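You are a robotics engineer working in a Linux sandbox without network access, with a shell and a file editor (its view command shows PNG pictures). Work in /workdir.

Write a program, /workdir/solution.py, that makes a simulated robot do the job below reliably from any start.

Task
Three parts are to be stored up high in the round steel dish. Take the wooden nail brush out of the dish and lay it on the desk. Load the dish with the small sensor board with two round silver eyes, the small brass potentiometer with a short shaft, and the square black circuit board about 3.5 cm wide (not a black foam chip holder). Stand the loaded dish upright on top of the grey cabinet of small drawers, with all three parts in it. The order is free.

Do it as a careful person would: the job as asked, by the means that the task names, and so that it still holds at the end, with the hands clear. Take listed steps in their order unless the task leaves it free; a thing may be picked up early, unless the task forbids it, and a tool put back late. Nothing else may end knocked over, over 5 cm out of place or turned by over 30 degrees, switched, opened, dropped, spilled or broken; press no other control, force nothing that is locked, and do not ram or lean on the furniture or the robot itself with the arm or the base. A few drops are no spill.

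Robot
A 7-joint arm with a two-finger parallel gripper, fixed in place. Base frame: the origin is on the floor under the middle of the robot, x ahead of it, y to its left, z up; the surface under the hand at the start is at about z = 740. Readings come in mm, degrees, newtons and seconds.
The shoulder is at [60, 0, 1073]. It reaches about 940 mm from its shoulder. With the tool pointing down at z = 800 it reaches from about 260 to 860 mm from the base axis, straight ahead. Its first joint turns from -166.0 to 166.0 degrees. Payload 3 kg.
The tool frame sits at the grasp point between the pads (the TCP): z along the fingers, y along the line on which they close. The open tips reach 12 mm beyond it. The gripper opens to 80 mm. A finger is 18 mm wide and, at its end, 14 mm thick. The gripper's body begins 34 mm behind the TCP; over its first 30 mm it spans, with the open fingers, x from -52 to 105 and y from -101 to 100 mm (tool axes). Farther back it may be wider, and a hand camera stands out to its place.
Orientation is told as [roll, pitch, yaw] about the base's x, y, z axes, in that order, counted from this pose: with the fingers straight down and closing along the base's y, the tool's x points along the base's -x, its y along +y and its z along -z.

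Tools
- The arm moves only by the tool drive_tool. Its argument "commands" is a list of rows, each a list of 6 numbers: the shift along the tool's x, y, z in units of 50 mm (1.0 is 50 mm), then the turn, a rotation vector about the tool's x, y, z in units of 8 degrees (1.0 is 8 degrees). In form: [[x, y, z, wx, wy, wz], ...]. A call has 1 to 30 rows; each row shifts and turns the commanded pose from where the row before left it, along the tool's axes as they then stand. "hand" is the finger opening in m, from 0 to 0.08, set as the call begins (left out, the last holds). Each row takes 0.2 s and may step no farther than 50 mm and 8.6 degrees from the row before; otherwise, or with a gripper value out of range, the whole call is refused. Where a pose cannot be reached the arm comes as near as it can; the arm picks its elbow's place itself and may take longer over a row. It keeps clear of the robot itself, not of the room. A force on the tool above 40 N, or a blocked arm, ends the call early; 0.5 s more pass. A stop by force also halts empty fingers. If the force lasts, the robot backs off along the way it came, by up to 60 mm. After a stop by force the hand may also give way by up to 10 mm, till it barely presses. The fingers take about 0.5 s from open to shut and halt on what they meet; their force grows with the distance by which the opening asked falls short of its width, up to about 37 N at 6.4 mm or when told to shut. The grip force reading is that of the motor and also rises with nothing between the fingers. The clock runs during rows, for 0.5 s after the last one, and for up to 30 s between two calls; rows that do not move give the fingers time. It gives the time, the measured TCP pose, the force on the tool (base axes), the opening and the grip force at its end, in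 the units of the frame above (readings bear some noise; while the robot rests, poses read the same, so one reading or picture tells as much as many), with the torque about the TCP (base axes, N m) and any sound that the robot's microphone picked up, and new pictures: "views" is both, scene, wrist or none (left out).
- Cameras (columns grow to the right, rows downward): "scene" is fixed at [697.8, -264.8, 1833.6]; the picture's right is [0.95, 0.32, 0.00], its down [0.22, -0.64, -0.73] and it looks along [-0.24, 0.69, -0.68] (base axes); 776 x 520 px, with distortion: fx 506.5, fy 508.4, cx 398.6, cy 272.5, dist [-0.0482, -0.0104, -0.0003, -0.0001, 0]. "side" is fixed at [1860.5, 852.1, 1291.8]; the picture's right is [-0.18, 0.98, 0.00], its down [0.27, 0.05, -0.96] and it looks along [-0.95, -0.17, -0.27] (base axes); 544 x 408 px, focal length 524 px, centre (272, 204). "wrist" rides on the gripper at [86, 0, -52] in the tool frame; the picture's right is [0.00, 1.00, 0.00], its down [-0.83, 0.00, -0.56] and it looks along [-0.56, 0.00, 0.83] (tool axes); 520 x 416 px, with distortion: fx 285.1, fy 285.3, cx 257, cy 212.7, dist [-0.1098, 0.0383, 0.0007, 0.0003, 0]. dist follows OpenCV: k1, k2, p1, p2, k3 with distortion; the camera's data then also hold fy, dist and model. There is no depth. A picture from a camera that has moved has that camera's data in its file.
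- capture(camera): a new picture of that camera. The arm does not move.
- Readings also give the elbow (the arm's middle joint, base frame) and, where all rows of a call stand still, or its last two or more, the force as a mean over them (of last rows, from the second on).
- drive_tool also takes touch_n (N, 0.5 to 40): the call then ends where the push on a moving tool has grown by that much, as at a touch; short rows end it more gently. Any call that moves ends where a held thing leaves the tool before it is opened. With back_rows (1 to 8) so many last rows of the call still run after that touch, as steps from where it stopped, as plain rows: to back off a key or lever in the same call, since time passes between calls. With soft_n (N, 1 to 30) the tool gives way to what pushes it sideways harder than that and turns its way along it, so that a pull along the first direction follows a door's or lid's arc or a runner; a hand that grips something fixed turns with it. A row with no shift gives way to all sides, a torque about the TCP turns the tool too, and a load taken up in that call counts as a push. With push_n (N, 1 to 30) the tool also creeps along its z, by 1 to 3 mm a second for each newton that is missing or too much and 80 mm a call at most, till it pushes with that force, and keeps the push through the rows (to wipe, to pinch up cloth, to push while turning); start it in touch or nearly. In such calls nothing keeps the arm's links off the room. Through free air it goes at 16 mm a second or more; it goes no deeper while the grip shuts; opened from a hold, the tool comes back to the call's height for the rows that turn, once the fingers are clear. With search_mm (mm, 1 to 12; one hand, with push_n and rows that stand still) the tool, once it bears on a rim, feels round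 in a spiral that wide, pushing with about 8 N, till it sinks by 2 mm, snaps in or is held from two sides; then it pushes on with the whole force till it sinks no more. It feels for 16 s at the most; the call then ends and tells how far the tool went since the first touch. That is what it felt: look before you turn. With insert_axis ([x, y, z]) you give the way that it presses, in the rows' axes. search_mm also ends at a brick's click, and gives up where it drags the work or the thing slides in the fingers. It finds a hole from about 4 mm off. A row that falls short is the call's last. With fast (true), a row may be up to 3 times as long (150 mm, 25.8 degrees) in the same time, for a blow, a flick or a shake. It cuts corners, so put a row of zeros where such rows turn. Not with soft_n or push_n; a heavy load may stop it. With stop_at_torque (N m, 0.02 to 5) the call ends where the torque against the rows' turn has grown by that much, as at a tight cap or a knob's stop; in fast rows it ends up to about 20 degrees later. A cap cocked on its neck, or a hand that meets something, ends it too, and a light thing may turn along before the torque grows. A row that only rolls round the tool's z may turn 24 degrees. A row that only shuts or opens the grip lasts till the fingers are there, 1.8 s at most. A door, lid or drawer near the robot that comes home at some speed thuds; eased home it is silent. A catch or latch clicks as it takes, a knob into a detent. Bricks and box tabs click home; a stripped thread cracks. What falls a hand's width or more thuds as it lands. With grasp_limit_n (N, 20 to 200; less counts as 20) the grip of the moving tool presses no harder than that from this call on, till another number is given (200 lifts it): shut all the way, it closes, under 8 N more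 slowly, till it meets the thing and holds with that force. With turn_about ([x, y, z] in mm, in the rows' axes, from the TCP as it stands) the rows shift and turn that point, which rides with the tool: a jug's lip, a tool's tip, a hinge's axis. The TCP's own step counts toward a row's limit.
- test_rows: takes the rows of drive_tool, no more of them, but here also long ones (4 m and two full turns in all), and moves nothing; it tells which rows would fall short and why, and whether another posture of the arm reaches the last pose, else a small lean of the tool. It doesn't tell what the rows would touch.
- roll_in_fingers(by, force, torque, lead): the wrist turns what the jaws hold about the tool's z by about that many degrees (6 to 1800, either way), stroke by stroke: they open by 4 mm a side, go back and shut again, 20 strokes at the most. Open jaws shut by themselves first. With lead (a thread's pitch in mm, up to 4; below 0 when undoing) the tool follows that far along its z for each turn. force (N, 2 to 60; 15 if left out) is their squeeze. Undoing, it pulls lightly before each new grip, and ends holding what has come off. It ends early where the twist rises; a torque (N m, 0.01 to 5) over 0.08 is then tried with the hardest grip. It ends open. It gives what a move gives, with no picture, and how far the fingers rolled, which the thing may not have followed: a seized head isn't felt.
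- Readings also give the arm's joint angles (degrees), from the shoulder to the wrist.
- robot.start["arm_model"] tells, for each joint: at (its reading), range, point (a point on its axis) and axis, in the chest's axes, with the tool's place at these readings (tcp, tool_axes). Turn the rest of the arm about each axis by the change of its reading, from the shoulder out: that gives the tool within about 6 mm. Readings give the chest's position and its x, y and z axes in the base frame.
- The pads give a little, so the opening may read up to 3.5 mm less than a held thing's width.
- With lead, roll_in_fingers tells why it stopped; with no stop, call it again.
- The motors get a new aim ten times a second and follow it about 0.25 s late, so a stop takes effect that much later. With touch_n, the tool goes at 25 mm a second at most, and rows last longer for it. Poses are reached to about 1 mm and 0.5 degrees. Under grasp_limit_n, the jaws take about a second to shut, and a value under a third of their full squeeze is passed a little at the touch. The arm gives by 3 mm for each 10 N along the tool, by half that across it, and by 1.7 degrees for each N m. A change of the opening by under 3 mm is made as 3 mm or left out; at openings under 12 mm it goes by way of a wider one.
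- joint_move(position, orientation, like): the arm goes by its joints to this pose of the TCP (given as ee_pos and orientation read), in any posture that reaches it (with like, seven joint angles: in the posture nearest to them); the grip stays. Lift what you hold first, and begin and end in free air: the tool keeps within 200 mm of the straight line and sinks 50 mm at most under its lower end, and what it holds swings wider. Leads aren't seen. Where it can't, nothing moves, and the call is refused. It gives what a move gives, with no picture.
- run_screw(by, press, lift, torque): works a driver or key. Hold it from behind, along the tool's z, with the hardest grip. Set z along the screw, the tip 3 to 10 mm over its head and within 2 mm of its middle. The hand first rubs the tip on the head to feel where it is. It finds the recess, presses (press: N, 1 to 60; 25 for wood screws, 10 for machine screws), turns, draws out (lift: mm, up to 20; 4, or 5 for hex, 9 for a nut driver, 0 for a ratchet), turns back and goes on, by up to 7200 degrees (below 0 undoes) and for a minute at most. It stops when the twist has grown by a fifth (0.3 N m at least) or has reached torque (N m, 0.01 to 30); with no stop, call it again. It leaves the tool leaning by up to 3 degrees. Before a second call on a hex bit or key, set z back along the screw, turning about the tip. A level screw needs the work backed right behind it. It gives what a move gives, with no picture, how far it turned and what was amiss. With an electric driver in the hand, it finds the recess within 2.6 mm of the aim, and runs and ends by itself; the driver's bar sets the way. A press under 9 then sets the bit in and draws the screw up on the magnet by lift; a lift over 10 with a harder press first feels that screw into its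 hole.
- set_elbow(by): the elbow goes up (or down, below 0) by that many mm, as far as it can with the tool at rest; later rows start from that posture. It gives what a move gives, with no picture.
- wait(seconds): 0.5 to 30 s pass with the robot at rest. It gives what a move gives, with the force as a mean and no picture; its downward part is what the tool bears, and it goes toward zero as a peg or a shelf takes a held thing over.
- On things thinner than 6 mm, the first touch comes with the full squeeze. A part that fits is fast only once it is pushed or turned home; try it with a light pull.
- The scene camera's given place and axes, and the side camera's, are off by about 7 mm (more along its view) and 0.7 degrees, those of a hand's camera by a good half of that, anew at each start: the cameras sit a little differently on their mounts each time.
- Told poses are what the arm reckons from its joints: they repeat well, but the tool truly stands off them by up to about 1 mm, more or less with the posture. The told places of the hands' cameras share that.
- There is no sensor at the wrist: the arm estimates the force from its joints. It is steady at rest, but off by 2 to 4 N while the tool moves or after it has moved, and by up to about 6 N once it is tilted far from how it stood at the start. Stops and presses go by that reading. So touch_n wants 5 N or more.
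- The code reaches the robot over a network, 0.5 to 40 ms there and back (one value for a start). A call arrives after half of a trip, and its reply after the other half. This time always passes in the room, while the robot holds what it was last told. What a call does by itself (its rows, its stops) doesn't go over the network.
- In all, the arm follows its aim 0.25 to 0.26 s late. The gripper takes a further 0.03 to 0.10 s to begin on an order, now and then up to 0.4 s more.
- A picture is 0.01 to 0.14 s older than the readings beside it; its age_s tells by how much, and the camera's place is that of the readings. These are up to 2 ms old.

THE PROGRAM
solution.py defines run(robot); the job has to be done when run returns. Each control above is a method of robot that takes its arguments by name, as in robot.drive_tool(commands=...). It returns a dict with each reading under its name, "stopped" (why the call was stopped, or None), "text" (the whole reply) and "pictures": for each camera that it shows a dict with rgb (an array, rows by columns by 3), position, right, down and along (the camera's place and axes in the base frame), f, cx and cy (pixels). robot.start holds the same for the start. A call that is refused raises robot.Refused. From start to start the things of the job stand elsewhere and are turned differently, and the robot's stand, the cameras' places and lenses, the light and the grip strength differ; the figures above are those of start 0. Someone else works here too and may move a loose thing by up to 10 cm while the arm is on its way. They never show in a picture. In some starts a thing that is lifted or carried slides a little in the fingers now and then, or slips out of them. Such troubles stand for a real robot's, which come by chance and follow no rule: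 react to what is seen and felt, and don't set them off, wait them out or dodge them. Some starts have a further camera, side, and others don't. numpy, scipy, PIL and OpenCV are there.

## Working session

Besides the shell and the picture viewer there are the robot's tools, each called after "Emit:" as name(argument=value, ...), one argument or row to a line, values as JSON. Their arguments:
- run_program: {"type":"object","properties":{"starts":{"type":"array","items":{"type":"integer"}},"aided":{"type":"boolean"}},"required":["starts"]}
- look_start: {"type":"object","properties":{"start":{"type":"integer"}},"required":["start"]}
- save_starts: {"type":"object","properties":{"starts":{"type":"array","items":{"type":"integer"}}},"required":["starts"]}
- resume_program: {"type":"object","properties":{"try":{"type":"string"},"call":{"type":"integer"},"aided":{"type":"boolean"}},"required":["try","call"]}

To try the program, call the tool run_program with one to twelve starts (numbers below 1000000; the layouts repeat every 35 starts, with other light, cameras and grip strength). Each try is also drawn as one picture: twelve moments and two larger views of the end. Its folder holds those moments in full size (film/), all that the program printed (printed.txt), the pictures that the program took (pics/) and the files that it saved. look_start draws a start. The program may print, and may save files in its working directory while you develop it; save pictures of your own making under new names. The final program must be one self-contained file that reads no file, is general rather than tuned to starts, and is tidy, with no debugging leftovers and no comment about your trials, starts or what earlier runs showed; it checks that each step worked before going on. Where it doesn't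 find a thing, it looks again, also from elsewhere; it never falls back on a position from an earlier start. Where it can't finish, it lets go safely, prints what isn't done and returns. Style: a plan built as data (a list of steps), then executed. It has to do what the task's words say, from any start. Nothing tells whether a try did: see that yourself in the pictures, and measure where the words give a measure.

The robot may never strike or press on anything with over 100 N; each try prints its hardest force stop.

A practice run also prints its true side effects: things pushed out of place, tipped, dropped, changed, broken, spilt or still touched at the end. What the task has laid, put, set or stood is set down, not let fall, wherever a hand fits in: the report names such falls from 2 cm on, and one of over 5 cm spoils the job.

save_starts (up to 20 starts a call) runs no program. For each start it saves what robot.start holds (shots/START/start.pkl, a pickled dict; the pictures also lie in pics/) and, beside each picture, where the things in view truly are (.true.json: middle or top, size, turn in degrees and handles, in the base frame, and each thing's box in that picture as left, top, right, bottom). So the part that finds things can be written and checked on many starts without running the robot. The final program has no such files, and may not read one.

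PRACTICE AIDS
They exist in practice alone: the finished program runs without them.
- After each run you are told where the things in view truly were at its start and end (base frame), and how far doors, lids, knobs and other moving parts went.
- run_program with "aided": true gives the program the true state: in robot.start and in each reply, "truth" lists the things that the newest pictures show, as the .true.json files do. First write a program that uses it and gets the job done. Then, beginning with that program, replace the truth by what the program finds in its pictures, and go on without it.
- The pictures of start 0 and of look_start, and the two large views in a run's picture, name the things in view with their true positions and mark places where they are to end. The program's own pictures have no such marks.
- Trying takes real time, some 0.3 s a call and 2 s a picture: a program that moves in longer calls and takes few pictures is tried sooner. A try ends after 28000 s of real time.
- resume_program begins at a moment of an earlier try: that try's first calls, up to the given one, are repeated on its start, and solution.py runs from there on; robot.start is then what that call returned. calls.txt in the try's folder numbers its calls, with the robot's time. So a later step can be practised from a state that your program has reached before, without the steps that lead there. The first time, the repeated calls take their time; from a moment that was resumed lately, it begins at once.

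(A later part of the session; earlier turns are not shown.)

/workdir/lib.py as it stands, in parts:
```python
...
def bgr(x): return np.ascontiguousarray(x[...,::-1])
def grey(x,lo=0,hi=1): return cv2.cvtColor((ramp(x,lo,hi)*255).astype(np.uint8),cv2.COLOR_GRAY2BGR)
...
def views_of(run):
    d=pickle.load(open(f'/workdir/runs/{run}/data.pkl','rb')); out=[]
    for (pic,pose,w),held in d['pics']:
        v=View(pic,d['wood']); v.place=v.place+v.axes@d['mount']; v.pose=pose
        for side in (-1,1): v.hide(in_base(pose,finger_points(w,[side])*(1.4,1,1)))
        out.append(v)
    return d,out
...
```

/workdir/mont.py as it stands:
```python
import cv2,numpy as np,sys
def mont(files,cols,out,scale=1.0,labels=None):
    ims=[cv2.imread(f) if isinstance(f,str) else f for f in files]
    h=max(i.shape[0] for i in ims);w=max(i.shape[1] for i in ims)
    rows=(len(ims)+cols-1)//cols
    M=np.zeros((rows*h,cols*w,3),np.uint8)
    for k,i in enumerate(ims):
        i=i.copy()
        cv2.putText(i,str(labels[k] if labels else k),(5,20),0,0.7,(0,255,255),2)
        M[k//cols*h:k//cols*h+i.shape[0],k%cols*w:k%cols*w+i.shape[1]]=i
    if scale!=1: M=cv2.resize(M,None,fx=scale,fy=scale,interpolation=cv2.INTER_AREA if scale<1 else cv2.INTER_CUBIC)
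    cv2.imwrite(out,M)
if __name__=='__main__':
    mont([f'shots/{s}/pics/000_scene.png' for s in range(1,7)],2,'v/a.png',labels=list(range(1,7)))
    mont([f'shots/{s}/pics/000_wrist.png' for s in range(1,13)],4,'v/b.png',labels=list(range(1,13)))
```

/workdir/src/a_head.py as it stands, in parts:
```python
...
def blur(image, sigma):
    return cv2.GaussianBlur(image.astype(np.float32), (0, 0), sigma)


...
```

```bash
cd /workdir && cat src/f_job.py
```

```text
# ---------------------------------------------------------------- looking and moving about

class Workplace:
    """What is known of the desk and the things on it, and the way round them."""

    ABOVE_ALL = DESK_Z + 370
    BOWL = Grid((0, 0), 100, 2.0)

    def __init__(self, robot):
        self.robot, self.arm = robot, Arm(robot)
        self.model = self.arm.model
        self.grid = Grid(self.model.shoulder, REACH + 140, 4.0)
        self.wood = self.mount = self.desk = None
        self.overview, self.recent = [], []
        self.known = {}
        self.cover = np.zeros((self.BOWL.size, self.BOWL.size), bool)
        self.load_points = np.zeros((0, 3))

    def reliefs(self, without=None):
        """The desk with all that stands on it, and the dish with what lies in it."""
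        if not self.desk:
            return []
        heights = self.desk.heights()
        for thing, sighting in self.known.items():
            if thing not in (without, DISH):
                top = sighting.place[2] + thing.shape.height - DESK_Z
                heights = np.maximum(heights, top * (self.grid.draw([sighting.corners()]) > 0.3))
        if DISH not in self.known:
            return [Relief(self.grid, heights)]
        place, radius = self.known[DISH].place, np.linalg.norm(self.BOWL.points(), axis=2)
        wall = (radius > FLOOR_RADIUS) & (radius < RIM_RADIUS + 2) & (without is not DISH)
        bowl = np.maximum(self.cover * (FLOOR_HEIGHT + 15), wall * RIM_HEIGHT * ramp(radius, 44, RIM_RADIUS - 4))
        bowl += (bowl > 0) * (place[2] - DESK_Z)
        return [Relief(self.grid, heights), Relief(Grid(place, 100, self.BOWL.step), bowl)]

    def crowding(self, poses, opening, reliefs):
        points = in_base(poses, hand_points(0) + np.multiply.outer(opening, hand_points(1) - hand_points(0)))
        if self.arm.holding:
            points = np.hstack([points, in_base(poses, self.load_points)])
        return sum((relief.crowding(points) for relief in reliefs), np.zeros(len(poses)))

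    def routes(self, goal):
        """Ways to the goal: straight, or over the top at some height, there also drawn in to an easy radius."""
        ends = np.array([self.arm.pose, goal])
        yield [goal]
        radius = self.model.radius(ends)[:, None]
        for rise, (least, most) in itertools.product((0, 30, 80, 180, 300), ((0, 2000), (420, 720), (480, 600))):
            over = ends.copy()
            over[:, 2] = min(ends[:, 2].max() + rise, max(ends[:, 2].max(), self.ABOVE_ALL + 20))
            over[:, :2] += (ends[:, :2] - self.model.shoulder[:2]) * (radius.clip(least, most) / radius - 1)
            yield [*over, goal]

    def route_to(self, goal, reliefs):
        """The clearest and shortest way that the arm can follow, or None."""
        best, least = None, np.inf
        for route in self.routes(goal):
            legs = zip([self.arm.pose] + route, route)
            poses = np.vstack([self.model.between(a, b, 2 + int(np.abs(b - a).max() / 15)) for a, b in legs])
            length = np.linalg.norm(np.diff(poses[:, :3], axis=0), axis=1).sum()
            cost = length / 100 + self.crowding(shifted(poses, -10 * UP), self.arm.width, reliefs).sum()
            if cost < least:
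                strain = self.model.strain(poses, slack=4)
                if cost + strain.max() < least and self.arm.can_follow(poses):
                    best, least = route, cost + strain.max()
        return best

    def go_to_best(self, poses, costs):
        """Travel to the cheapest of the poses that there is a way to, and give its index."""
        reliefs = self.reliefs()
        for index in np.argsort(costs)[:8]:
            route = np.isfinite(costs[index]) and self.route_to(self.model.unwound(poses[index]), reliefs)
            if route:
                for pose in route:
                    self.arm.move(pose, step=22 if self.arm.holding else 42)
                    self.arm.raise_elbow()
                return index
        raise Trouble("the arm has no way there")

    def go_to_view(self, target, distance, lowest=DESK_Z, turn=None, steep=0.1):
        """Bring the hand camera over the target, as steeply as it goes, and not to where it has just been."""
        turns, pitch, aim, scale = combinations(range(-90, 181, 18), range(-30, 31, 6), (22, 34), (0.8, 1, 1.25))
        poses = np.zeros((len(turns), 6))
        poses[:, 4], poses[:, 5] = pitch, self.model.bearing(target) + turns
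        axes, aim = axes_of(poses), np.radians(aim)
        ray = axes[..., 2] * np.cos(aim)[:, None] - axes[..., 0] * np.sin(aim)[:, None]
        camera = target - distance * scale[:, None] * ray
        poses[:, :3] = camera - axes @ CAMERA_ON_TOOL
        costs = self.model.strain(poses) + np.where(poses[:, 2] < lowest, np.inf, 4 * np.abs(scale - 1))
        costs += steep * np.degrees(np.arccos(-ray[:, 2].clip(-1, 1)))
        costs += np.abs(poses[:, 5] - self.arm.pose[5]) / 100 if turn is None else np.abs(turns - turn) / 30
        costs += self.crowding(shifted(poses, -25 * UP), OPEN, self.reliefs())
        for view in self.recent[-2:]:
            costs += 3 * (1 - ramp(np.linalg.norm(camera - view.place, axis=1), 0, 0.3 * distance))
        self.go_to_best(poses, costs)

    def picture(self):
        return self.robot.capture(camera="wrist")["pictures"]["wrist"], self.arm.pose, self.arm.width

    def view_from(self, picture, pose, opening):
        view = View(picture, self.wood)
        view.place = view.place + view.axes @ self.mount
        for side in (-1, 1):
            view.hide(in_base(pose, finger_points(opening, [side]) * (1.4, 1, 1)))
        if self.arm.holding:
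            view.hide(in_base(pose, self.load_points))
        return view

    def look(self):
        self.recent = self.recent[-1:] + [self.view_from(*self.picture())]
        self.desk.carve(self.recent[-1])
        return self.recent[-1:]

    def desk_within_reach(self):
        """Points on the desk, from the robot's right to its left."""
        spots = self.grid.points()[self.desk.core if self.desk else bare_wood(self.grid, first_sight(self.robot), 0.3)]
        spots = spots[(self.model.radius(spots) < REACH) & (np.abs(self.model.bearing(spots)) < 125)]
        return spots[np.argsort(self.model.bearing(spots))]

    def survey(self):
        """Take pictures of all of the desk that is within reach, from above everything on it."""
        spots, count = self.desk_within_reach(), 8 if self.desk else 6
        spots = kmeans2(spots, spots[(2 * np.arange(count) + 1) * len(spots) // (2 * count)], minit="matrix")[0]
        pictures = []
        for spot, turn in zip(spots[np.argsort(-self.model.bearing(spots))], itertools.cycle((-20, 60, 10, 90))):
            self.go_to_view(np.r_[spot, DESK_Z], 470, self.ABOVE_ALL, turn)
            pictures.append(self.picture())
        if not self.desk:
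            self.wood = wood_colour(np.vstack([picture["rgb"] for picture, _, _ in pictures]))
            self.mount = mount_shift([View(picture, self.wood) for picture, _, _ in pictures], *pictures[-1][1:])
        self.overview = [self.view_from(*picture) for picture in pictures]
        self.desk = Desk(self.grid, self.overview)
        for view in self.overview:
            self.desk.carve(view)
        for sighting in self.known.values():
            self.desk.clear(sighting)

    def note(self, thing, sighting):
        self.known[thing] = sighting
        self.desk.clear(sighting)

    def spot(self, thing, views, near, half):
        """The thing's sighting within half of near, or None."""
        found = [thing.shape.identify(views, rough) for rough in thing.shape.find(views, near, half)[:2]]
        return max((fit for fit in found if fit.score >= thing.least_score), key=lambda fit: fit.score, default=None)

    def inspect(self, thing, place):
        """Look for the thing round about a place, from close by and from farther off; True if it is there."""
        close = 175 + 1.4 * thing.shape.radius
        for distance in (close, close + 120):
            self.go_to_view(place + thing.shape.height * UP, distance)
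            sighting = self.spot(thing, self.look(), place, 130)
            if sighting and (distance > close or np.linalg.norm(sighting.place - place) > 45):
                self.go_to_view(sighting.place + thing.shape.height * UP, close)
                sighting = self.spot(thing, self.look(), sighting.place, 130)
            if sighting:
                self.note(thing, sighting)
                return True
        return False

    def guesses(self, thing, views, beyond):
        """Places on the desk, or so far beyond the wood, that look like the thing, the likeliest first."""
        found = thing.shape.find(views, np.r_[self.grid.middle, DESK_Z], REACH + 80, lambda points: (
            (self.model.radius(points) < REACH + 80) & (self.desk.away[self.grid.cells(points)] < beyond)))
        return [sighting.place for sighting in found[:4] if sighting.score > 0.55 * thing.least_score]

    def locate(self, thing):
        """Find the thing on the desk: where it last was, where the overview suggests, or by a new overview."""
        if thing in self.known and self.inspect(thing, np.r_[self.known[thing].place[:2], DESK_Z]):
            return
        for again in (False, True):
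            if again:
                self.survey()
            if any(self.inspect(thing, place) for place in self.guesses(thing, self.overview, 12)):
                return
        raise Trouble(f"the {thing.name} is not to be seen")

    def confirm(self, thing):
        """A last look from where the hand is; gives how far the thing lies from where it was expected."""
        before, views = self.known[thing], self.look()
        rough = thing.shape.fit(views, before.place, 26, 2.0, before.yaw + np.arange(-18, 19, 6.0))
        now = thing.shape.refine(views, rough)
        share = views[0].share_seen(now.corners() + RIM_HEIGHT * UP) if thing is DISH else 1
        if now.score < 0.8 * thing.least_score * max(share, 0.35) or np.linalg.norm(now.place - before.place) > 15:
            raise Trouble(f"the {thing.name} is no longer where it was")
        self.note(thing, now)
        return now.place - before.place

    def contents(self):
        """The cells of the dish's smooth floor on which something lies, in the newest picture."""
        place = self.known[DISH].place
        detail = self.recent[-1].detail(Grid(place, 100, self.BOWL.step), place[2] + FLOOR_HEIGHT + 4)
        floor = np.linalg.norm(self.BOWL.points(), axis=2) < FLOOR_RADIUS - 8
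        marked = floor & (detail > 0.005 + 3 * np.percentile(detail[floor], 25))
        return ndimage.binary_opening(ndimage.binary_fill_holes(ndimage.binary_closing(marked, disc(2))), disc(1))


# ---------------------------------------------------------------- the job

def backed_off(poses, distance):
    return shifted(poses, -distance * axes_of(poses)[..., 2])


class Job(Workplace):
    """The steps of the plan. Each raises Trouble if it did not work, and can then be begun again."""

    HOVER = 58.0

    def __init__(self, robot):
        super().__init__(robot)
        self.done, self.handled = set(), set()
        self.sweep, self.misses = [], []
        self.grasp = self.taken = None

    def rim_grasps(self, dish):
        side, sign = combinations(range(0, 360, 10), (-1, 1))
        places = dish.place + RIM_GRIP[0] * heading(side) + RIM_GRIP[1] * UP
        poses = np.column_stack([places, -sign * WALL_LEAN, 0 * side, side - 90 * sign])
        shelving = {roll: self.shelf_poses(roll)[1].min() for roll in (-WALL_LEAN, WALL_LEAN)}
        return poses, np.full(len(poses), DISH.play), np.array([shelving[roll] for roll in poses[:, 3]])

    @staticmethod
    def top_grasps(thing, sighting):
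        turn, pitch, slide = combinations(range(0, 360, 15), range(-20, 21, 5), (-6, 0, 6))
        places = sighting.place + slide[:, None] * heading(sighting.yaw + turn)
        poses = backed_off(np.column_stack([places, 0 * turn, pitch, sighting.yaw + turn]), 8)
        poses[:, 2] += thing.tip_height + sighting.place[2] - in_base(poses, finger_points(0))[..., 2].min(1)
        openings = np.ptp(thing.shape.corners @ heading(turn + 90).T, axis=0) + thing.play
        openings += 2 * thing.pins * np.abs(heading(turn)[:, 1])
        askew, crosswise = np.abs((turn + 45) % 90 - 45), (turn + 45) % 180 >= 90
        costs = np.abs(pitch) / thing.easy_lean + np.abs(slide) / 8 + (askew / 12) ** 2 + 3 * crosswise
        return poses, openings, np.where(openings < OPEN, costs, np.inf)

    def grasps(self, thing):
        """Poses that take hold of the thing, the openings that they need, and their costs."""
        sighting = self.known[thing]
        poses, openings, costs = self.rim_grasps(sighting) if thing is DISH else self.top_grasps(thing, sighting)
        costs += self.model.strain(poses) + self.model.strain(backed_off(poses, self.HOVER))
        for miss in self.misses:
            alike = np.abs(axes_of(poses)[..., 1] @ axes_of(miss)[:, 1]) > 0.9
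            costs += 5 * (alike & (np.linalg.norm(poses[:, :3] - miss[:3], axis=1) < 25))
        return poses, openings, costs + self.crowding(poses, openings, self.reliefs(without=thing))

    def pick_up(self, thing):
        poses, openings, costs = self.grasps(thing)
        choice = self.go_to_best(backed_off(poses, self.HOVER), costs)
        self.arm.set_fingers(openings[choice])
        self.confirm(thing)
        grasp = self.grasps(thing)[0][choice]
        self.arm.move(backed_off(grasp, self.HOVER - 6))
        self.misses.append(grasp)
        if self.arm.feel(grasp) and self.arm.pose[2] > grasp[2] + thing.leeway:
            raise Trouble(f"the hand met something over the {thing.name}")
        self.handled.add(thing)
        self.arm.set_fingers(0)
        if not thing.widths[0] < self.arm.width < thing.widths[1]:
            self.let_go(openings[choice])
            raise Trouble(f"the fingers missed the {thing.name}")
        self.misses.pop()
        self.grasp, self.taken = self.arm.pose, self.known.pop(thing)
        corners = np.vstack([self.taken.place, self.taken.corners(), (self.taken.corners() + self.taken.place) / 2])
        self.load_points = (corners - self.grasp[:3]) @ axes_of(self.grasp)
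        self.arm.holding = True
        self.arm.move(shifted(self.grasp, 45 * UP), step=12)

    def let_go(self, opening):
        self.arm.move(shifted(self.arm.pose, 0.8 * UP))
        self.arm.set_fingers(opening)
        self.arm.move(backed_off(self.arm.pose, self.HOVER), step=12)

    def carry_over(self, places, costs, opening, height):
        """Carry the held thing to over the best of these places, and give the pose that would set it down there."""
        index, tilt, yaw = combinations(range(len(places)), range(-20, 21, 10), range(0, 360, 20))
        index = index.astype(int)
        poses = np.column_stack([places[index], 0 * yaw, self.grasp[4] + tilt, self.grasp[5] + yaw])
        poses[:, :3] -= axes_of(poses) @ self.load_points[0]
        costs = costs[index] + np.abs(tilt) / 10 + np.abs(self.model.unwound(poses)[:, 5] - self.arm.pose[5]) / 150
        costs += self.model.strain(poses) + self.crowding(poses, opening, self.reliefs())
        choice = self.go_to_best(shifted(poses, height * UP), costs)
        return poses[choice], places[index[choice]]

    def set_down(self, pose, opening):
        """Lower the held thing until it rests, and let go of it."""
        self.arm.move(np.r_[pose[:2], self.arm.pose[2], pose[3:]])
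        if not self.arm.feel(shifted(pose, -12 * UP)) or self.arm.pose[2] > pose[2] + 20:
            raise Trouble("it did not come to rest where it should")
        self.let_go(opening)

    def shelf_poses(self, roll):
        """Poses that stand the dish, held by its rim with this roll, on the cabinet, and their costs."""
        cabinet = self.known[CABINET]
        along, yaw = combinations(range(-100, 101, 20), range(0, 360, 10))
        places = cabinet.place + along[:, None] * heading(cabinet.yaw) + CABINET.shape.height * UP
        places += RIM_GRIP[0] * heading(yaw - 90 * np.sign(roll)) + RIM_GRIP[1] * UP
        poses = np.column_stack([places, np.full(len(yaw), roll), 0 * yaw, yaw])
        return poses, self.model.strain(poses) + self.model.strain(shifted(poses, 40 * UP)) + np.abs(along) / 100

    def find_cabinet(self, cabinet):
        """Sweep the desk from high up, then measure the likeliest plain top from two sides."""
        def view_of(place, distance, turn=None):
            self.go_to_view(np.r_[place[:2], DESK_Z + cabinet.shape.height], distance, self.ABOVE_ALL + 20, turn, 0.03)
            return self.look()[0]

        bearings = self.model.bearing(self.desk_within_reach())
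        for bearing in np.linspace(*np.percentile(bearings, (8, 92)).clip(-88, 88), 4 + len(self.sweep) // 4):
            with suppress(Trouble):
                self.sweep.append(view_of(self.model.shoulder + 720 * heading(bearing), 470, turn=0))
        for place in self.guesses(cabinet, self.sweep, 140):
            sighting = self.spot(cabinet, [view_of(place, 380), view_of(place, 440)], place, 150)
            if sighting:
                return self.note(cabinet, sighting)
        raise Trouble("the cabinet is not to be seen")

    def unload(self, brush):
        if not self.arm.holding:
            self.locate(DISH)
            inside = self.spot(brush, self.recent[-1:], self.known[DISH].place + FLOOR_HEIGHT * UP, 40)
            self.note(brush, inside) if inside else self.locate(brush)
            self.pick_up(brush)
        opening = self.arm.width + brush.play
        pose, place = self.carry_over(*self.free_places(), opening, 50)
        view, under = self.look()[0], Grid(place, 50, 2.0)
        if view.flatten(view.looks["solid"] * view.seen, under, DESK_Z).mean() > 0.06:
            self.desk.empty[:, self.grid.draw([under.points().reshape(-1, 2)]) > 0.5] = False
            raise Trouble("something lies where the brush was to go")
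        self.set_down(pose, opening)
        self.known[brush] = replace(self.taken, place=place, yaw=pose[5])
        self.confirm(brush)

    def free_places(self):
        """Bare places on the desk, not far from the dish, and their costs."""
        bare = np.isinf(self.reliefs()[0].tops[0]) & self.desk.core
        to_dish = np.linalg.norm(self.grid.points() - self.known[DISH].place[:2], axis=2)
        room = np.minimum(ndimage.distance_transform_edt(bare) * self.grid.step, to_dish - RIM_RADIUS - 25)
        costs = np.where(self.desk.middle & (room > 55), to_dish / 300 - np.minimum(room, 120) / 15, np.inf)[::6, ::6]
        best = np.argsort(costs.ravel())[:40]
        spots = self.grid.points()[::6, ::6].reshape(-1, 2)[best]
        return np.column_stack([spots, np.full(len(best), DESK_Z)]), costs.ravel()[best]

    def has_gained(self, part):
        """Look into the dish; True if it holds something new that is large enough to be the part."""
        self.locate(DISH)
        contents = self.contents()
        new = contents & ~ndimage.binary_dilation(self.cover, disc(2))
        gained = new.sum() * self.BOWL.step ** 2 > 0.25 * part.area
        self.cover |= contents & gained
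        return gained

    def load(self, part):
        if self.arm.holding:
            self.locate(DISH)
        elif part in self.handled and self.has_gained(part):
            return
        else:
            self.locate(part)
            self.pick_up(part)
        rims, _, rim_costs = self.grasps(DISH)
        offsets = lattice(range(-32, 33, 8), range(-32, 33, 8), [FLOOR_HEIGHT])
        offsets = offsets[np.hypot(*offsets[:, :2].T) < 35]
        places, opening = self.known[DISH].place + offsets, self.arm.width + 10
        spread = np.linalg.norm(places - rims[np.argmin(rim_costs), :3], axis=1) + np.linalg.norm(offsets, axis=1)
        pose, _ = self.carry_over(places, -spread / 25, opening, 65)
        pose = shifted(pose, self.confirm(DISH))
        footprint = self.BOWL.draw([in_base(pose, self.load_points) - self.known[DISH].place]) > 0.5
        self.set_down(pose, opening)
        if not self.has_gained(part):
            raise Trouble(f"the {part.name} is not to be seen in the dish")
        self.cover |= footprint

    def look_for_spills(self):
        """Parts that lie on the desk again have to be loaded anew."""
        self.survey()
        self.locate(DISH)
        self.cover = self.contents()
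        self.handled.clear()
        for part in PARTS:
            if any(self.inspect(part, place) for place in self.guesses(part, self.overview, 12)):
                self.done.discard((Job.load, part))

    def shelve(self, dish):
        if not self.arm.holding:
            self.locate(dish)
            self.pick_up(dish)
        poses, costs = self.shelf_poses(np.sign(self.grasp[3]) * WALL_LEAN)
        pose = poses[self.go_to_best(shifted(poses, 40 * UP), costs)]
        self.set_down(pose, dish.play)
        place = np.r_[in_base(pose, self.load_points)[0, :2], DESK_Z + CABINET.shape.height]
        self.known[dish] = replace(self.taken, place=place)

    def check_shelf(self, dish):
        """The dish has to stand well within the cabinet's top, as full as it was."""
        if not self.inspect(dish, self.known[dish].place):
            raise Trouble("the dish is not to be seen on the cabinet")
        cabinet = self.known[CABINET]
        offset = (self.known[dish].place - cabinet.place) @ turn_z(cabinet.yaw)
        if np.any(np.abs(offset[:2]) + FLOOR_RADIUS > cabinet.shape.corners.max(0)[:2]):
            raise Trouble("the dish stands over the cabinet's edge")
        if self.contents().sum() * self.BOWL.step ** 2 < 0.6 * sum(part.area for part in PARTS):
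            raise Trouble("the parts are not all to be seen in the dish")

    def recover(self, thing, trouble):
        """Get clear, and take stock after a slip."""
        if isinstance(trouble, Slipped):
            below = np.r_[in_base(self.arm.pose, self.load_points)[0, :2], DESK_Z]
            self.known[thing] = replace(self.taken, place=below)
        self.arm.raise_elbow()
        self.arm.move(shifted(self.arm.pose, 30 * UP))
        if isinstance(trouble, Slipped) and thing is DISH:
            self.look_for_spills()

    def put_back(self):
        """Set a held thing down where it was taken from, or else where it is."""
        if self.arm.holding:
            with suppress(Trouble):
                self.go_to_best([shifted(self.grasp, 45 * UP)], [0])
            self.arm.feel(np.r_[self.arm.pose[:2], DESK_Z, self.arm.pose[3:]])
            self.let_go(self.arm.width + 15)


Step = namedtuple("Step", "words action thing")
PLAN = [
    Step("survey the desk", lambda job, _: job.survey(), None),
    Step("find the cabinet", Job.find_cabinet, CABINET),
    Step("lay the nail brush on the desk", Job.unload, BRUSH),
    *(Step(f"put the {part.name} in the dish", Job.load, part) for part in PARTS),
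    Step("stand the dish on the cabinet", Job.shelve, DISH),
    Step("check the dish on the cabinet", Job.check_shelf, DISH),
]
TRIES = 6


def run(robot):
    job, tries, failures = Job(robot), Counter(), (Trouble, robot.Refused)
    while left := [step for step in PLAN if (step.action, step.thing) not in job.done]:
        step = left[0]
        if tries[step] == TRIES:
            with suppress(*failures):
                job.put_back()
            print("Not done: " + "; ".join(step.words for step in left) + ".")
            return
        tries[step] += 1
        try:
            step.action(job, step.thing)
            job.done.add((step.action, step.thing))
        except failures as trouble:
            print(f"Trying to {step.words}: {trouble}.")
            with suppress(*failures):
                job.recover(step.thing, trouble)
    print("Done: the brush lies on the desk and the loaded dish stands on the cabinet.")
```

```bash
cd /workdir && cat debug.py mk.sh lg.sh ex.sh sub.py lib.py tab.py; ls runs | tail -30; ./lg.sh 019_start58 | head -80
```

```text
# ---- development logging (not part of the final program)
import pickle, time
_LOG, _REC = [], []
def _say(job, *a): _LOG.append('%6.1f ' % job.arm.reply['t'] + ' '.join(str(x) for x in a))
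def _r(x, n=0): return np.round(x, n).tolist() if n else np.rint(x).astype(int).tolist()
def _wrap(cls, name, fmt):
    f = getattr(cls, name)
    def g(self, *a, **k):
        try: out = f(self, *a, **k)
        except Exception as e:
            _say(_J[0], name, 'RAISED', repr(e), _r(_J[0].arm.pose), _r(_J[0].arm.reply['joint angles']), _J[0].arm.reply.get('stopped')); raise
        m = fmt(self, out, *a, **k)
        if m: _say(_J[0], name, m)
        return out
    setattr(cls, name, g)
_J = []
_S = lambda s: None if s is None else (_r(s.place), round(float(s.yaw)), round(s.score, 2))
_wrap(Workplace, 'spot', lambda j, o, t, *a: f'{t.name} {_S(o)}')
_wrap(Workplace, 'confirm', lambda j, o, t: f'{t.name} {_r(o,1)} {_S(j.known[t])}')
_wrap(Workplace, 'guesses', lambda j, o, t, *a: f'{t.name} {[_r(p[:2]) for p in o]}')
_wrap(Workplace, 'contents', lambda j, o: (_REC.append(('cover', len(_PICS) - 1, j.known[DISH].place, o)), f'{o.sum()*4} new {(o & ~ndimage.binary_dilation(j.cover, disc(2))).sum()*4}')[1])
_wrap(Workplace, 'go_to_best', lambda j, o, p, c, **k: f'{_r(j.arm.pose)} cost {c[o]:.1f} q {_r(j.arm.reply["joint angles"])}')
_wrap(Workplace, 'route_to', lambda j, o, *a: 'NONE' if o is None else f'via {[_r(p[:3]) for p in o[:-1]]}' if len(o) > 1 else '')
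_wrap(Workplace, 'survey', lambda j, o: f'mount {_r(j.mount,1)}')
_wrap(Arm, 'feel', lambda a, o, p: f'{o} at {_r(a.pose[:3],1)} aim {_r(p[:3],1)} F {a.reply["ft_force"]} w {a.width}')
_wrap(Arm, 'set_fingers', lambda a, o, w: f'{w:.0f} -> {a.width}')
_wrap(Arm, 'can_follow', lambda a, o, p: '' if o else 'NO')
_wrap(Arm, 'move', lambda *a, **k: '')
_wrap(Job, 'grasps', lambda j, o, t: (_REC.append(('grasp', len(_PICS) - 1, t.name, j.known[t].place, j.reliefs(without=t)[0].tops[0].astype(np.float16), o[0][np.argmin(o[2])], o[1][np.argmin(o[2])], o[2].min())), '')[1])
_PICS = []
_wrap(Workplace, 'picture', lambda j, o: (_PICS.append((o, j.arm.holding)), f'#{len(_PICS)-1}')[1])
_init = Job.__init__
def _init2(self, robot): _init(self, robot); _J.append(self)
Job.__init__ = _init2
_run = run
class _Spy:
    def __init__(self, robot): self._r = robot
    def __getattr__(self, name):
        f = getattr(self._r, name)
        if name not in ('drive_tool', 'set_elbow', 'joint_move'): return f
        def g(**k):
            o = f(**k)
            if o['stopped'] and not ('touch_n' in k and 'as was asked' in o['stopped']) or 'thud' in o['text'] or 'sound' in o['text']:
                _LOG.append('%6.1f STOP %s %s | %s' % (o['t'], name, {a: b for a, b in k.items() if a != 'commands'}, (o['stopped'] or '')[:90] + ' | ' + ' '.join(l for l in o['text'].splitlines() if 'thud' in l or 'sound' in l)[:90]))
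            return o
        return g
def run(robot):
    robot = _Spy(robot)
    t = time.process_time()
    try: _run(robot)
    finally:
        j = _J[0]; _LOG.append('cpu %.0f' % (time.process_time() - t))
        open('log.txt', 'w').write('\n'.join(_LOG) + '\n')
        pickle.dump(dict(pics=_PICS, rec=_REC, wood=j.wood, mount=j.mount, start=dict(robot.start)), open('data.pkl', 'wb'))
#!/bin/sh
cd /workdir; cat src/[a-z]_*.py $1 > solution.py; python -c "import solution" && wc -l solution.py
#!/bin/sh
# compact log: lg.sh run [from-pattern]
awk '/ picture /{printf " %s",$3; next}{printf "\n%s",$0}' runs/$1/log.txt | sed -e 's/go_to_best/go/' -e 's/, /,/g' -e 's/set_fingers/grip/' -e 's/Trouble//' -e 's/^ *//' | sed -n "/${2:-mount}/,\$p" | cut -c1-175
#!/bin/sh
# ex.sh run from-pattern n : log excerpt without joint angles
./lg.sh "$1" "$2" | head -${3:-12} | sed -e 's/ q \[[^]]*\]//'
def sub(f,a,b):
    s=open(f).read(); assert s.count(a)==1,(f,a,s.count(a)); open(f,'w').write(s.replace(a,b))
def between(f,a,b,new):
    s=open(f).read(); i=s.index(a); j=s.index(b,i) if b else len(s); open(f,'w').write(s[:i]+new+s[j:])
import glob,pickle,time,sys
exec(''.join(open(f).read() for f in sorted(glob.glob('/workdir/src/[a-e]_*.py'))))
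from mont import mont
def data(s,run='007'):
    return pickle.load(open(f'/workdir/runs/{run}_start{s}/data.pkl','rb'))
def bgr(x): return np.ascontiguousarray(x[...,::-1])
def grey(x,lo=0,hi=1): return cv2.cvtColor((ramp(x,lo,hi)*255).astype(np.uint8),cv2.COLOR_GRAY2BGR)
def load(s,run='007'):
    d=data(s,run); L=d['log']; wood=wood_colour(np.vstack([l['pic']['rgb'] for l in L[:5]])); vs=[View(l['pic'],wood) for l in L]
    e=mount_shift(vs[:5],L[4]['pose'],L[4]['width'])
    for v,l in zip(vs,L):
        v.place=v.place+v.axes@e; v.name=l['name']; v.pose=l['pose']
        for side in (-1,1): v.hide(in_base(l['pose'],finger_points(l['width'],[side])*[1.3,1,1]))
    K=Kinematics(d['start']); desk=Desk(Grid(K.shoulder,REACH+140,4.0),vs[:5])
    for v in vs: desk.carve(v)
    d['desk']=desk
    return d,vs,e
def inframe(v,img,c,yaw,z,half,step):
    g=Grid(c,half*1.42,step); f=v.flatten(img,g,z); n=g.size//2
    M=cv2.getRotationMatrix2D((n,n),yaw,1); f=cv2.warpAffine(f,M,(g.size,g.size)); k=int(half/step)
    return f[n-k:n+k+1,n-k:n+k+1]
def views_of(run):
    d=pickle.load(open(f'/workdir/runs/{run}/data.pkl','rb')); out=[]
    for (pic,pose,w),held in d['pics']:
        v=View(pic,d['wood']); v.place=v.place+v.axes@d['mount']; v.pose=pose
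        for side in (-1,1): v.hide(in_base(pose,finger_points(w,[side])*(1.4,1,1)))
        out.append(v)
    return d,out
def fake_job(run,n=6):
    G={}; exec(''.join(open(f).read() for f in sorted(glob.glob('/workdir/src/[a-z]_*.py'))),G)
    d=pickle.load(open(f'/workdir/runs/{run}/data.pkl','rb'))
    class R: start=d['start']
    j=G['Job'](R); j.wood,j.mount=d['wood'],d['mount']
    j.overview=[j.view_from(*p) for p,h in d['pics'][:n]]; j.desk=G['Desk'](j.grid,j.overview[:6])
    for v in j.overview: j.desk.carve(v)
    p=d['pics'][n-1][0]; j.arm.reply=dict(ee_pos=list(p[1][:3]),orientation=list(p[1][3:]),width=p[2])
    return G,j,d
import json,pickle,glob,numpy as np
def truth(s):
    T={}
    for f in glob.glob(f'shots/{s}/pics/*.true.json'):
        for t in json.load(open(f))['things']: T[t['name']]=t
    return T
if __name__=='__main__':
  names=set()
  for s in range(40):
    d=pickle.load(open(f'shots/{s}/start.pkl','rb'))
    T=truth(s); names|=set(T)
    D=T['electronics desk']; a=np.radians(D['yaw']); R=np.array([[np.cos(a),np.sin(a)],[-np.sin(a),np.cos(a)]])
    f=lambda p: (R@(np.array(p[:2])-D['top'][:2])).round().astype(int).tolist()
    g=lambda n: (f(T[n].get('centre',T[n].get('top'))),int((T[n]['yaw']-D['yaw']+180)%360-180),T[n].get('tilt')) if n in T else None
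    print(s,'yaw',D['yaw'],'z',D['top'][2],'base',f([0,0]),'ee',f(d['ee_pos']),int(d['ee_pos'][2]),'side' in d['pictures'],'dish',g('steel parts dish'),'br',g('nail brush'),'cab',g('small parts cabinet top'),'S',g('distance sensor'),'P',g('brass potentiometer'),'B',g('stepper driver board'))
  print(names)
014_start8
015_start0
015_start2
015_start3
015_start4
016_start11
016_start13
016_start16
016_start24
016_start32
016_start4
016_start7
017_start36
017_start40
017_start41
017_start44
017_start45
017_start47
017_start49
017_start50
019_start44
019_start45
019_start49
019_start52
019_start53
019_start54
019_start55
019_start56
019_start57
019_start58
27.1 survey mount [-3.6,1.1,-9.7]
37.4 go [284,-505,1396,0,-12,-66] cost 1.0 q [-47,-1,-19,74,0,95,0] #6
40.0 go [483,-357,1397,0,-12,-40] cost 1.0 q [-33,0,-7,73,0,95,0] #7
42.8 go [594,-141,1397,0,-12,-15] cost 1.0 q [-20,0,5,73,0,96,0] #8
45.5 go [602,104,1396,0,-12,11] cost 1.0 q [-6,-1,17,74,0,95,0] #9
45.5 guesses cabinet [[879,-39],[882,-197],[882,-144]]
60.9 go [738,-78,1307,0,-18,15] cost 1.2 q [-16,16,9,67,4,80,-23] #10
63.5 go [706,26,1355,0,-18,-21] cost 1.7 q [-2,12,9,66,-10,86,26] #11
63.5 spot cabinet ([882,-38,740],90,0.65)
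63.5 guesses dish [[388,-246],[412,88]]
77.5 go [453,-268,977,0,24,-19] cost 0.2 q [-24,8,-9,121,-4,75,-12] #12
77.5 spot dish ([392,-248,740],-1,0.83)
77.5 spot nail brush ([389,-249,754],89,0.49)
82.7 go [389,-250,836,0,0,-90] cost 0.7 q [-22,7,-14,154,4,19,51]
84.0 grip 58 -> 57.9 #13
84.0 confirm nail brush [0.0,0.5,0.0] ([389,-249,754],91,0.49)
92.1 feel False at [389.5,-249.1,777.9] aim [389.3,-248.7,778.0] F [0.6,1.7,0.3] w 57.9
93.4 grip 0 -> 35.5
94.9 route_to via [[389,-248,823],[364,-560,823]]
104.0 move RAISED ('the arm fell short of its aim') [364,-562,823,0,-1,-89] [-51,36,-11,107,10,38,21] None
104.0 go RAISED ('the arm fell short of its aim') [364,-562,823,0,-1,-89] [-51,36,-11,107,10,38,21] None
105.8 move RAISED ('the arm fell short of its aim') [365,-560,843,0,0,-89] [-51,34,-11,107,10,40,21] None
110.3 move RAISED ('the arm fell short of its aim') [365,-562,822,0,0,-89] [-51,36,-11,107,10,38,21] None
110.3 go RAISED ('the arm fell short of its aim') [365,-562,822,0,0,-89] [-51,36,-11,107,10,38,21] None
112.0 move RAISED ('the arm fell short of its aim') [364,-561,844,0,0,-89] [-50,34,-12,107,10,41,21] None
116.2 move RAISED ('the arm fell short of its aim') [365,-562,822,0,0,-89] [-50,36,-12,107,11,38,21] None
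116.2 go RAISED ('the arm fell short of its aim') [365,-562,822,0,0,-89] [-50,36,-12,107,11,38,21] None
118.0 move RAISED ('the arm fell short of its aim') [364,-561,844,0,0,-89] [-50,34,-12,107,10,40,21] None
121.1 STOP drive_tool {} | stopped in row 3: the force on the tool passed its limit at 40 N (the readings are from af | 
121.1 move RAISED ('the arm met something on its way') [365,-561,822,0,0,-89] [-50,36,-12,107,11,38,21] stopped in row 3: the force on the tool passed its limit at 40 N (the r
121.1 go RAISED ('the arm met something on its way') [365,-561,822,0,0,-89] [-50,36,-12,107,11,38,21] stopped in row 3: the force on the tool passed its limit at 40 N (the rea
131.8 go [365,-561,815,0,0,-89] cost -5.7 q [-50,37,-12,107,12,38,20] #14
134.1 feel True at [364.6,-559.8,815.0] aim [364.4,-560.4,751.9] F [0.1,1.8,0.4] w 35.7
136.0 STOP drive_tool {} | stopped in row 2: the held thing left the tool; the commanded pose is now the measured one | 
136.0 move RAISED Slipped('it slipped out of the fingers') [365,-560,845,0,0,-89] [-50,34,-13,107,11,41,21] stopped in row 2: the held thing left the tool; the commanded pose 
138.7 go [391,-315,978,0,24,-91] cost 0.2 q [-40,2,-9,129,17,68,32] #15
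138.7 spot dish ([393,-248,740],1,0.82)
138.7 spot nail brush None
138.7 guesses nail brush [[390,-252],[626,-486],[294,130],[750,140]]
142.6 go [389,-318,933,0,24,-91] cost 1.0 q [-40,6,-9,131,19,63,30] #16
142.6 spot nail brush None
146.0 go [388,-325,1144,0,24,-91] cost 1.2 q [-40,-6,-11,114,14,91,39] #17
146.0 spot nail brush None
151.5 go [583,-535,932,0,24,-130] cost 0.6 q [-46,49,-9,66,32,73,67] #18
151.5 spot nail brush None
155.3 go [581,-539,1053,0,24,-130] cost 0.2 q [-47,46,-10,54,30,87,73] #19
155.3 spot nail brush ([623,-484,740],149,0.26)
159.2 go [624,-484,931,0,18,-131] cost 1.6 q [-37,45,-11,73,28,66,74] #20
159.2 spot nail brush ([628,-468,740],148,0.29)
165.5 go [623,-466,823,0,-5,-18] cost 7.4 q [-42,48,2,85,1,42,-23]
167.0 grip 77 -> 77.0 #21
167.0 confirm nail brush [-12.0,-8.8,0.0] ([616,-477,740],137,0.24)
175.2 feel False at [615.9,-476.6,763.9] aim [615.8,-476.8,764.7] F [1.5,1.6,0.4] w 77.0
176.7 grip 0 -> 0.0
179.2 grip 77 -> 77.0
cpu 69
```

```bash
cd /workdir && ls runs/019_start58 runs/019_start58/film && cat runs/019_start58/printed.txt && sed -n 60,110p runs/019_start58/calls.txt | cut -c1-200; python -c "
from lib import *
d,vs=views_of('019_start58')
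mont([bgr(vs[i].rgb) for i in (13,14,15)],3,'v/a.png',0.8)
"
```

```text
runs/019_start58:
calls.txt
data.pkl
film
film.png
log.txt
pics
printed.txt
solution.py

runs/019_start58/film:
00_0s.png
01_12s.png
02_24s.png
03_44s.png
04_74s.png
05_86s.png
06_97s.png
07_109s.png
08_122s.png
09_146s.png
10_166s.png
11_182s.png
Trying to lay the nail brush on the desk: the arm fell short of its aim.
Trying to lay the nail brush on the desk: the arm fell short of its aim.
Trying to lay the nail brush on the desk: the arm fell short of its aim.
Trying to lay the nail brush on the desk: the arm met something on its way.
Trying to lay the nail brush on the desk: it did not come to rest where it should.
Trying to lay the nail brush on the desk: the fingers missed the nail brush.
Not done: lay the nail brush on the desk; put the sensor board in the dish; put the black board in the dish; put the potentiometer in the dish; stand the dish on the cabinet; check the dish on the cabinet.
60 103.1 s set_elbow
61 104.0 s drive_tool
62 104.9 s set_elbow
63 105.8 s drive_tool
64 109.1 s test_rows
65 110.3 s drive_tool
66 111.1 s set_elbow
67 112.0 s drive_tool
68 115.0 s test_rows
69 116.2 s drive_tool
70 117.1 s set_elbow
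71 118.0 s drive_tool
72 119.9 s test_rows
73 121.1 s drive_tool
74 121.9 s set_elbow
75 122.8 s drive_tool
76 129.8 s test_rows
77 131.0 s drive_tool
78 131.8 s set_elbow
79 131.8 s capture
80 133.0 s drive_tool
81 134.1 s drive_tool
82 134.9 s set_elbow
83 136.0 s drive_tool
84 136.3 s test_rows
85 138.7 s drive_tool
86 138.7 s capture
87 141.4 s test_rows
88 142.6 s drive_tool
89 142.6 s capture
90 144.1 s test_rows
91 146.0 s drive_tool
92 146.0 s capture
93 148.0 s test_rows
94 150.7 s drive_tool
95 151.5 s set_elbow
96 151.6 s capture
97 153.0 s test_rows
98 154.5 s drive_tool
99 155.3 s set_elbow
100 155.3 s capture
101 156.9 s test_rows
102 158.4 s drive_tool
103 159.2 s set_elbow
104 159.2 s capture
105 161.0 s test_rows
106 165.5 s drive_tool
107 167.0 s drive_tool
108 167.0 s capture
109 169.1 s drive_tool
110 175.2 s drive_tool
```

View /workdir/v/a.png

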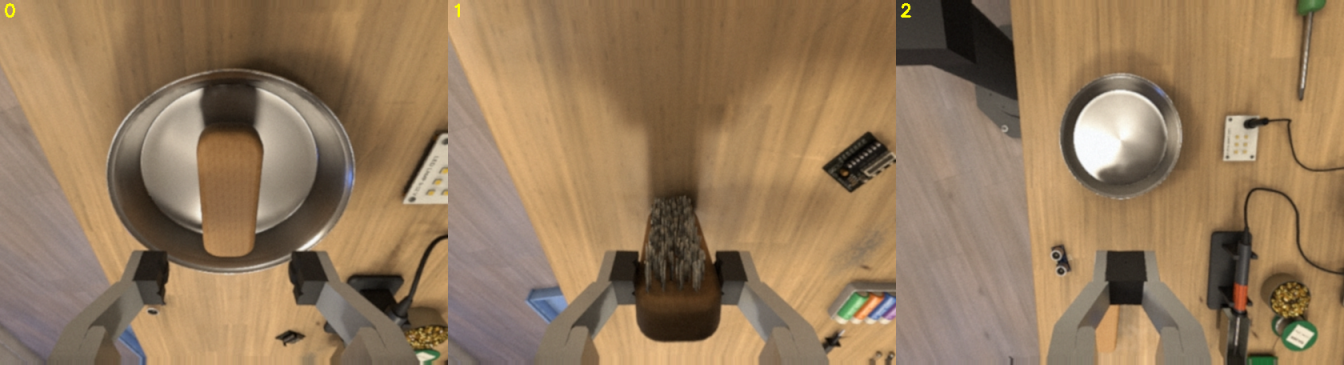

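```bash
cd /workdir && for r in runs/01[5-9]_*; do n=$(basename $r); grep -n "Slipped" $r/log.txt | head -3 | while read l; do ln=${l%%:*}; prev=$(head -$ln $r/log.txt | grep -E "confirm|feel" | tail -2 | cut -c1-90 | tr '\n' '|'); echo "$n ${l:0:100} <= $prev"; done; done | grep -v " go_to_best" | cut -c1-300
```

```text
016_start32 57: 162.3 move RAISED Slipped('it slipped out of the fingers') [840, -122, 823, 0, -15, -74] [0, 61, <=  148.0 confirm nail brush [-1.2, 5.2, 0.0] ([810, -296, 754], 89, 0.72)| 154.4 feel False at [809.9, -293.2, 781.1] aim [809.8, -293.7, 779.9] F [0.2, 0.2, 0.6] w|
019_start49 41: 108.9 move RAISED Slipped('it slipped out of the fingers') [396, 407, 823, 0, 0, 1] [46, 22, 4,  <=   89.7 confirm nail brush [-2.8, -1.2, 0.0] ([199, 390, 754], 1, 0.42)|  97.7 feel False at [198.8, 390.1, 778.4] aim [198.7, 389.6, 778.0] F [-1.2, 0.1, -0.4] w|
019_start49 106: 248.1 move RAISED Slipped('it slipped out of the fingers') [371, 420, 831, 0, 0, 101] [59, 20,  <=  229.6 confirm black board [-0.7, -0.7, 0.0] ([604, 335, 740], 123, 0.85)| 237.5 feel False at [605.2, 335.4, 752.5] aim [604.1, 335.4, 750.0] F [-0.9, 0.5, 5.0] w |
019_start53 58: 152.2 move RAISED Slipped('it slipped out of the fingers') [350, 468, 809, 0, 0, 95] [55, 26, 3, <=  138.5 confirm sensor board [2.7, 0.7, 0.0] ([431, 475, 740], 5, 0.81)| 146.3 feel False at [431.2, 475.0, 753.7] aim [431.4, 475.2, 753.5] F [0.0, -0.2, 0.8] w |
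019_start53 115: 262.6 move RAISED Slipped('it slipped out of the fingers') [324, 430, 795, 0, 0, 26] [54, 23, 4 <=  252.2 confirm black board [-2.0, -0.7, 0.0] ([323, 429, 740], 26, 0.85)| 259.9 feel False at [324.2, 430.4, 752.2] aim [323.4, 429.2, 750.0] F [-1.0, -0.7, 5.9] w|
019_start55 42: 107.5 move RAISED Slipped('it slipped out of the fingers') [202, 390, 823, 0, 0, 180] [59, 10, 1 <=   96.1 confirm nail brush [4.0, -0.8, 0.0] ([202, 390, 754], 0, 0.63)| 104.5 feel False at [202.0, 390.0, 778.0] aim [202.0, 390.0, 778.0] F [0.7, -0.1, 0.1] w |
019_start55 133: 307.0 move RAISED Slipped('it slipped out of the fingers') [500, 458, 808, 0, 0, 101] [35, 37,  <=  291.1 confirm potentiometer [0.6, -0.8, 0.0] ([621, 424, 740], 106, 0.76)| 299.1 feel False at [620.3, 423.5, 753.8] aim [620.6, 423.8, 754.0] F [1.1, -0.1, -1.7] w|
019_start58 57: 136.0 move RAISED Slipped('it slipped out of the fingers') [365, -560, 845, 0, 0, -89] [-50, 34, <=   92.1 feel False at [389.5, -249.1, 777.9] aim [389.3, -248.7, 778.0] F [0.6, 1.7, 0.3] w| 134.1 feel True at [364.6, -559.8, 815.0] aim [364.4, -560.4, 751.9] F [0.1, 1.8, 0.4] w |
```

```bash
cd /workdir && ./ex.sh 019_start55 "Slipped" 16; python -c "
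from lib import *
d,vs=views_of('019_start55'); d2,v2=views_of('019_start58')
L=[]
for v in (vs[14],vs[15],vs[17],v2[14]):
    light=v.colour[...,2]; det=blur(np.abs(blur(light,0.6)-blur(light,1.8)),1.5)
    L+=[bgr(v.rgb),grey(det,0.0,0.06)]
mont(L,4,'v/a.png',0.7)
"
```

```text
107.5 move RAISED Slipped('it slipped out of the fingers') [202,390,823,0,0,180] [59,10,10,153,-5,18,-106] stopped in row 5: the held thing left the tool; the commanded pose i
111.3 go [193,392,990,0,6,179] cost 1.6 #14
111.3 spot dish ([197,391,740],0,0.82)
111.3 spot nail brush ([196,420,754],165,0.34)
114.9 go [196,420,836,0,0,165] cost 7.6
116.3 grip 58 -> 57.9 #15
116.3 confirm nail brush [10.5,6.4,0.0] ([206,426,754],172,0.37)
122.4 feel True at [206.5,426.7,794.3] aim [206.4,426.4,778.0] F [-0.3,-0.6,0.4] w 57.9
123.4 STOP drive_tool {'hand': 0.0} | stopped in row 2: the force on the tool passed its limit at 40 N (the readings are from af | 
124.5 grip 0 -> 19.2
126.8 grip 58 -> 57.3
132.5 go [130,391,978,0,24,179] cost 0.3 #16
132.5 spot dish ([196,393,740],0,0.82)
132.5 spot nail brush ([202,425,754],0,0.27)
137.0 go [202,425,837,0,0,180] cost 13.2
138.1 grip 58 -> 57.3 #17
```

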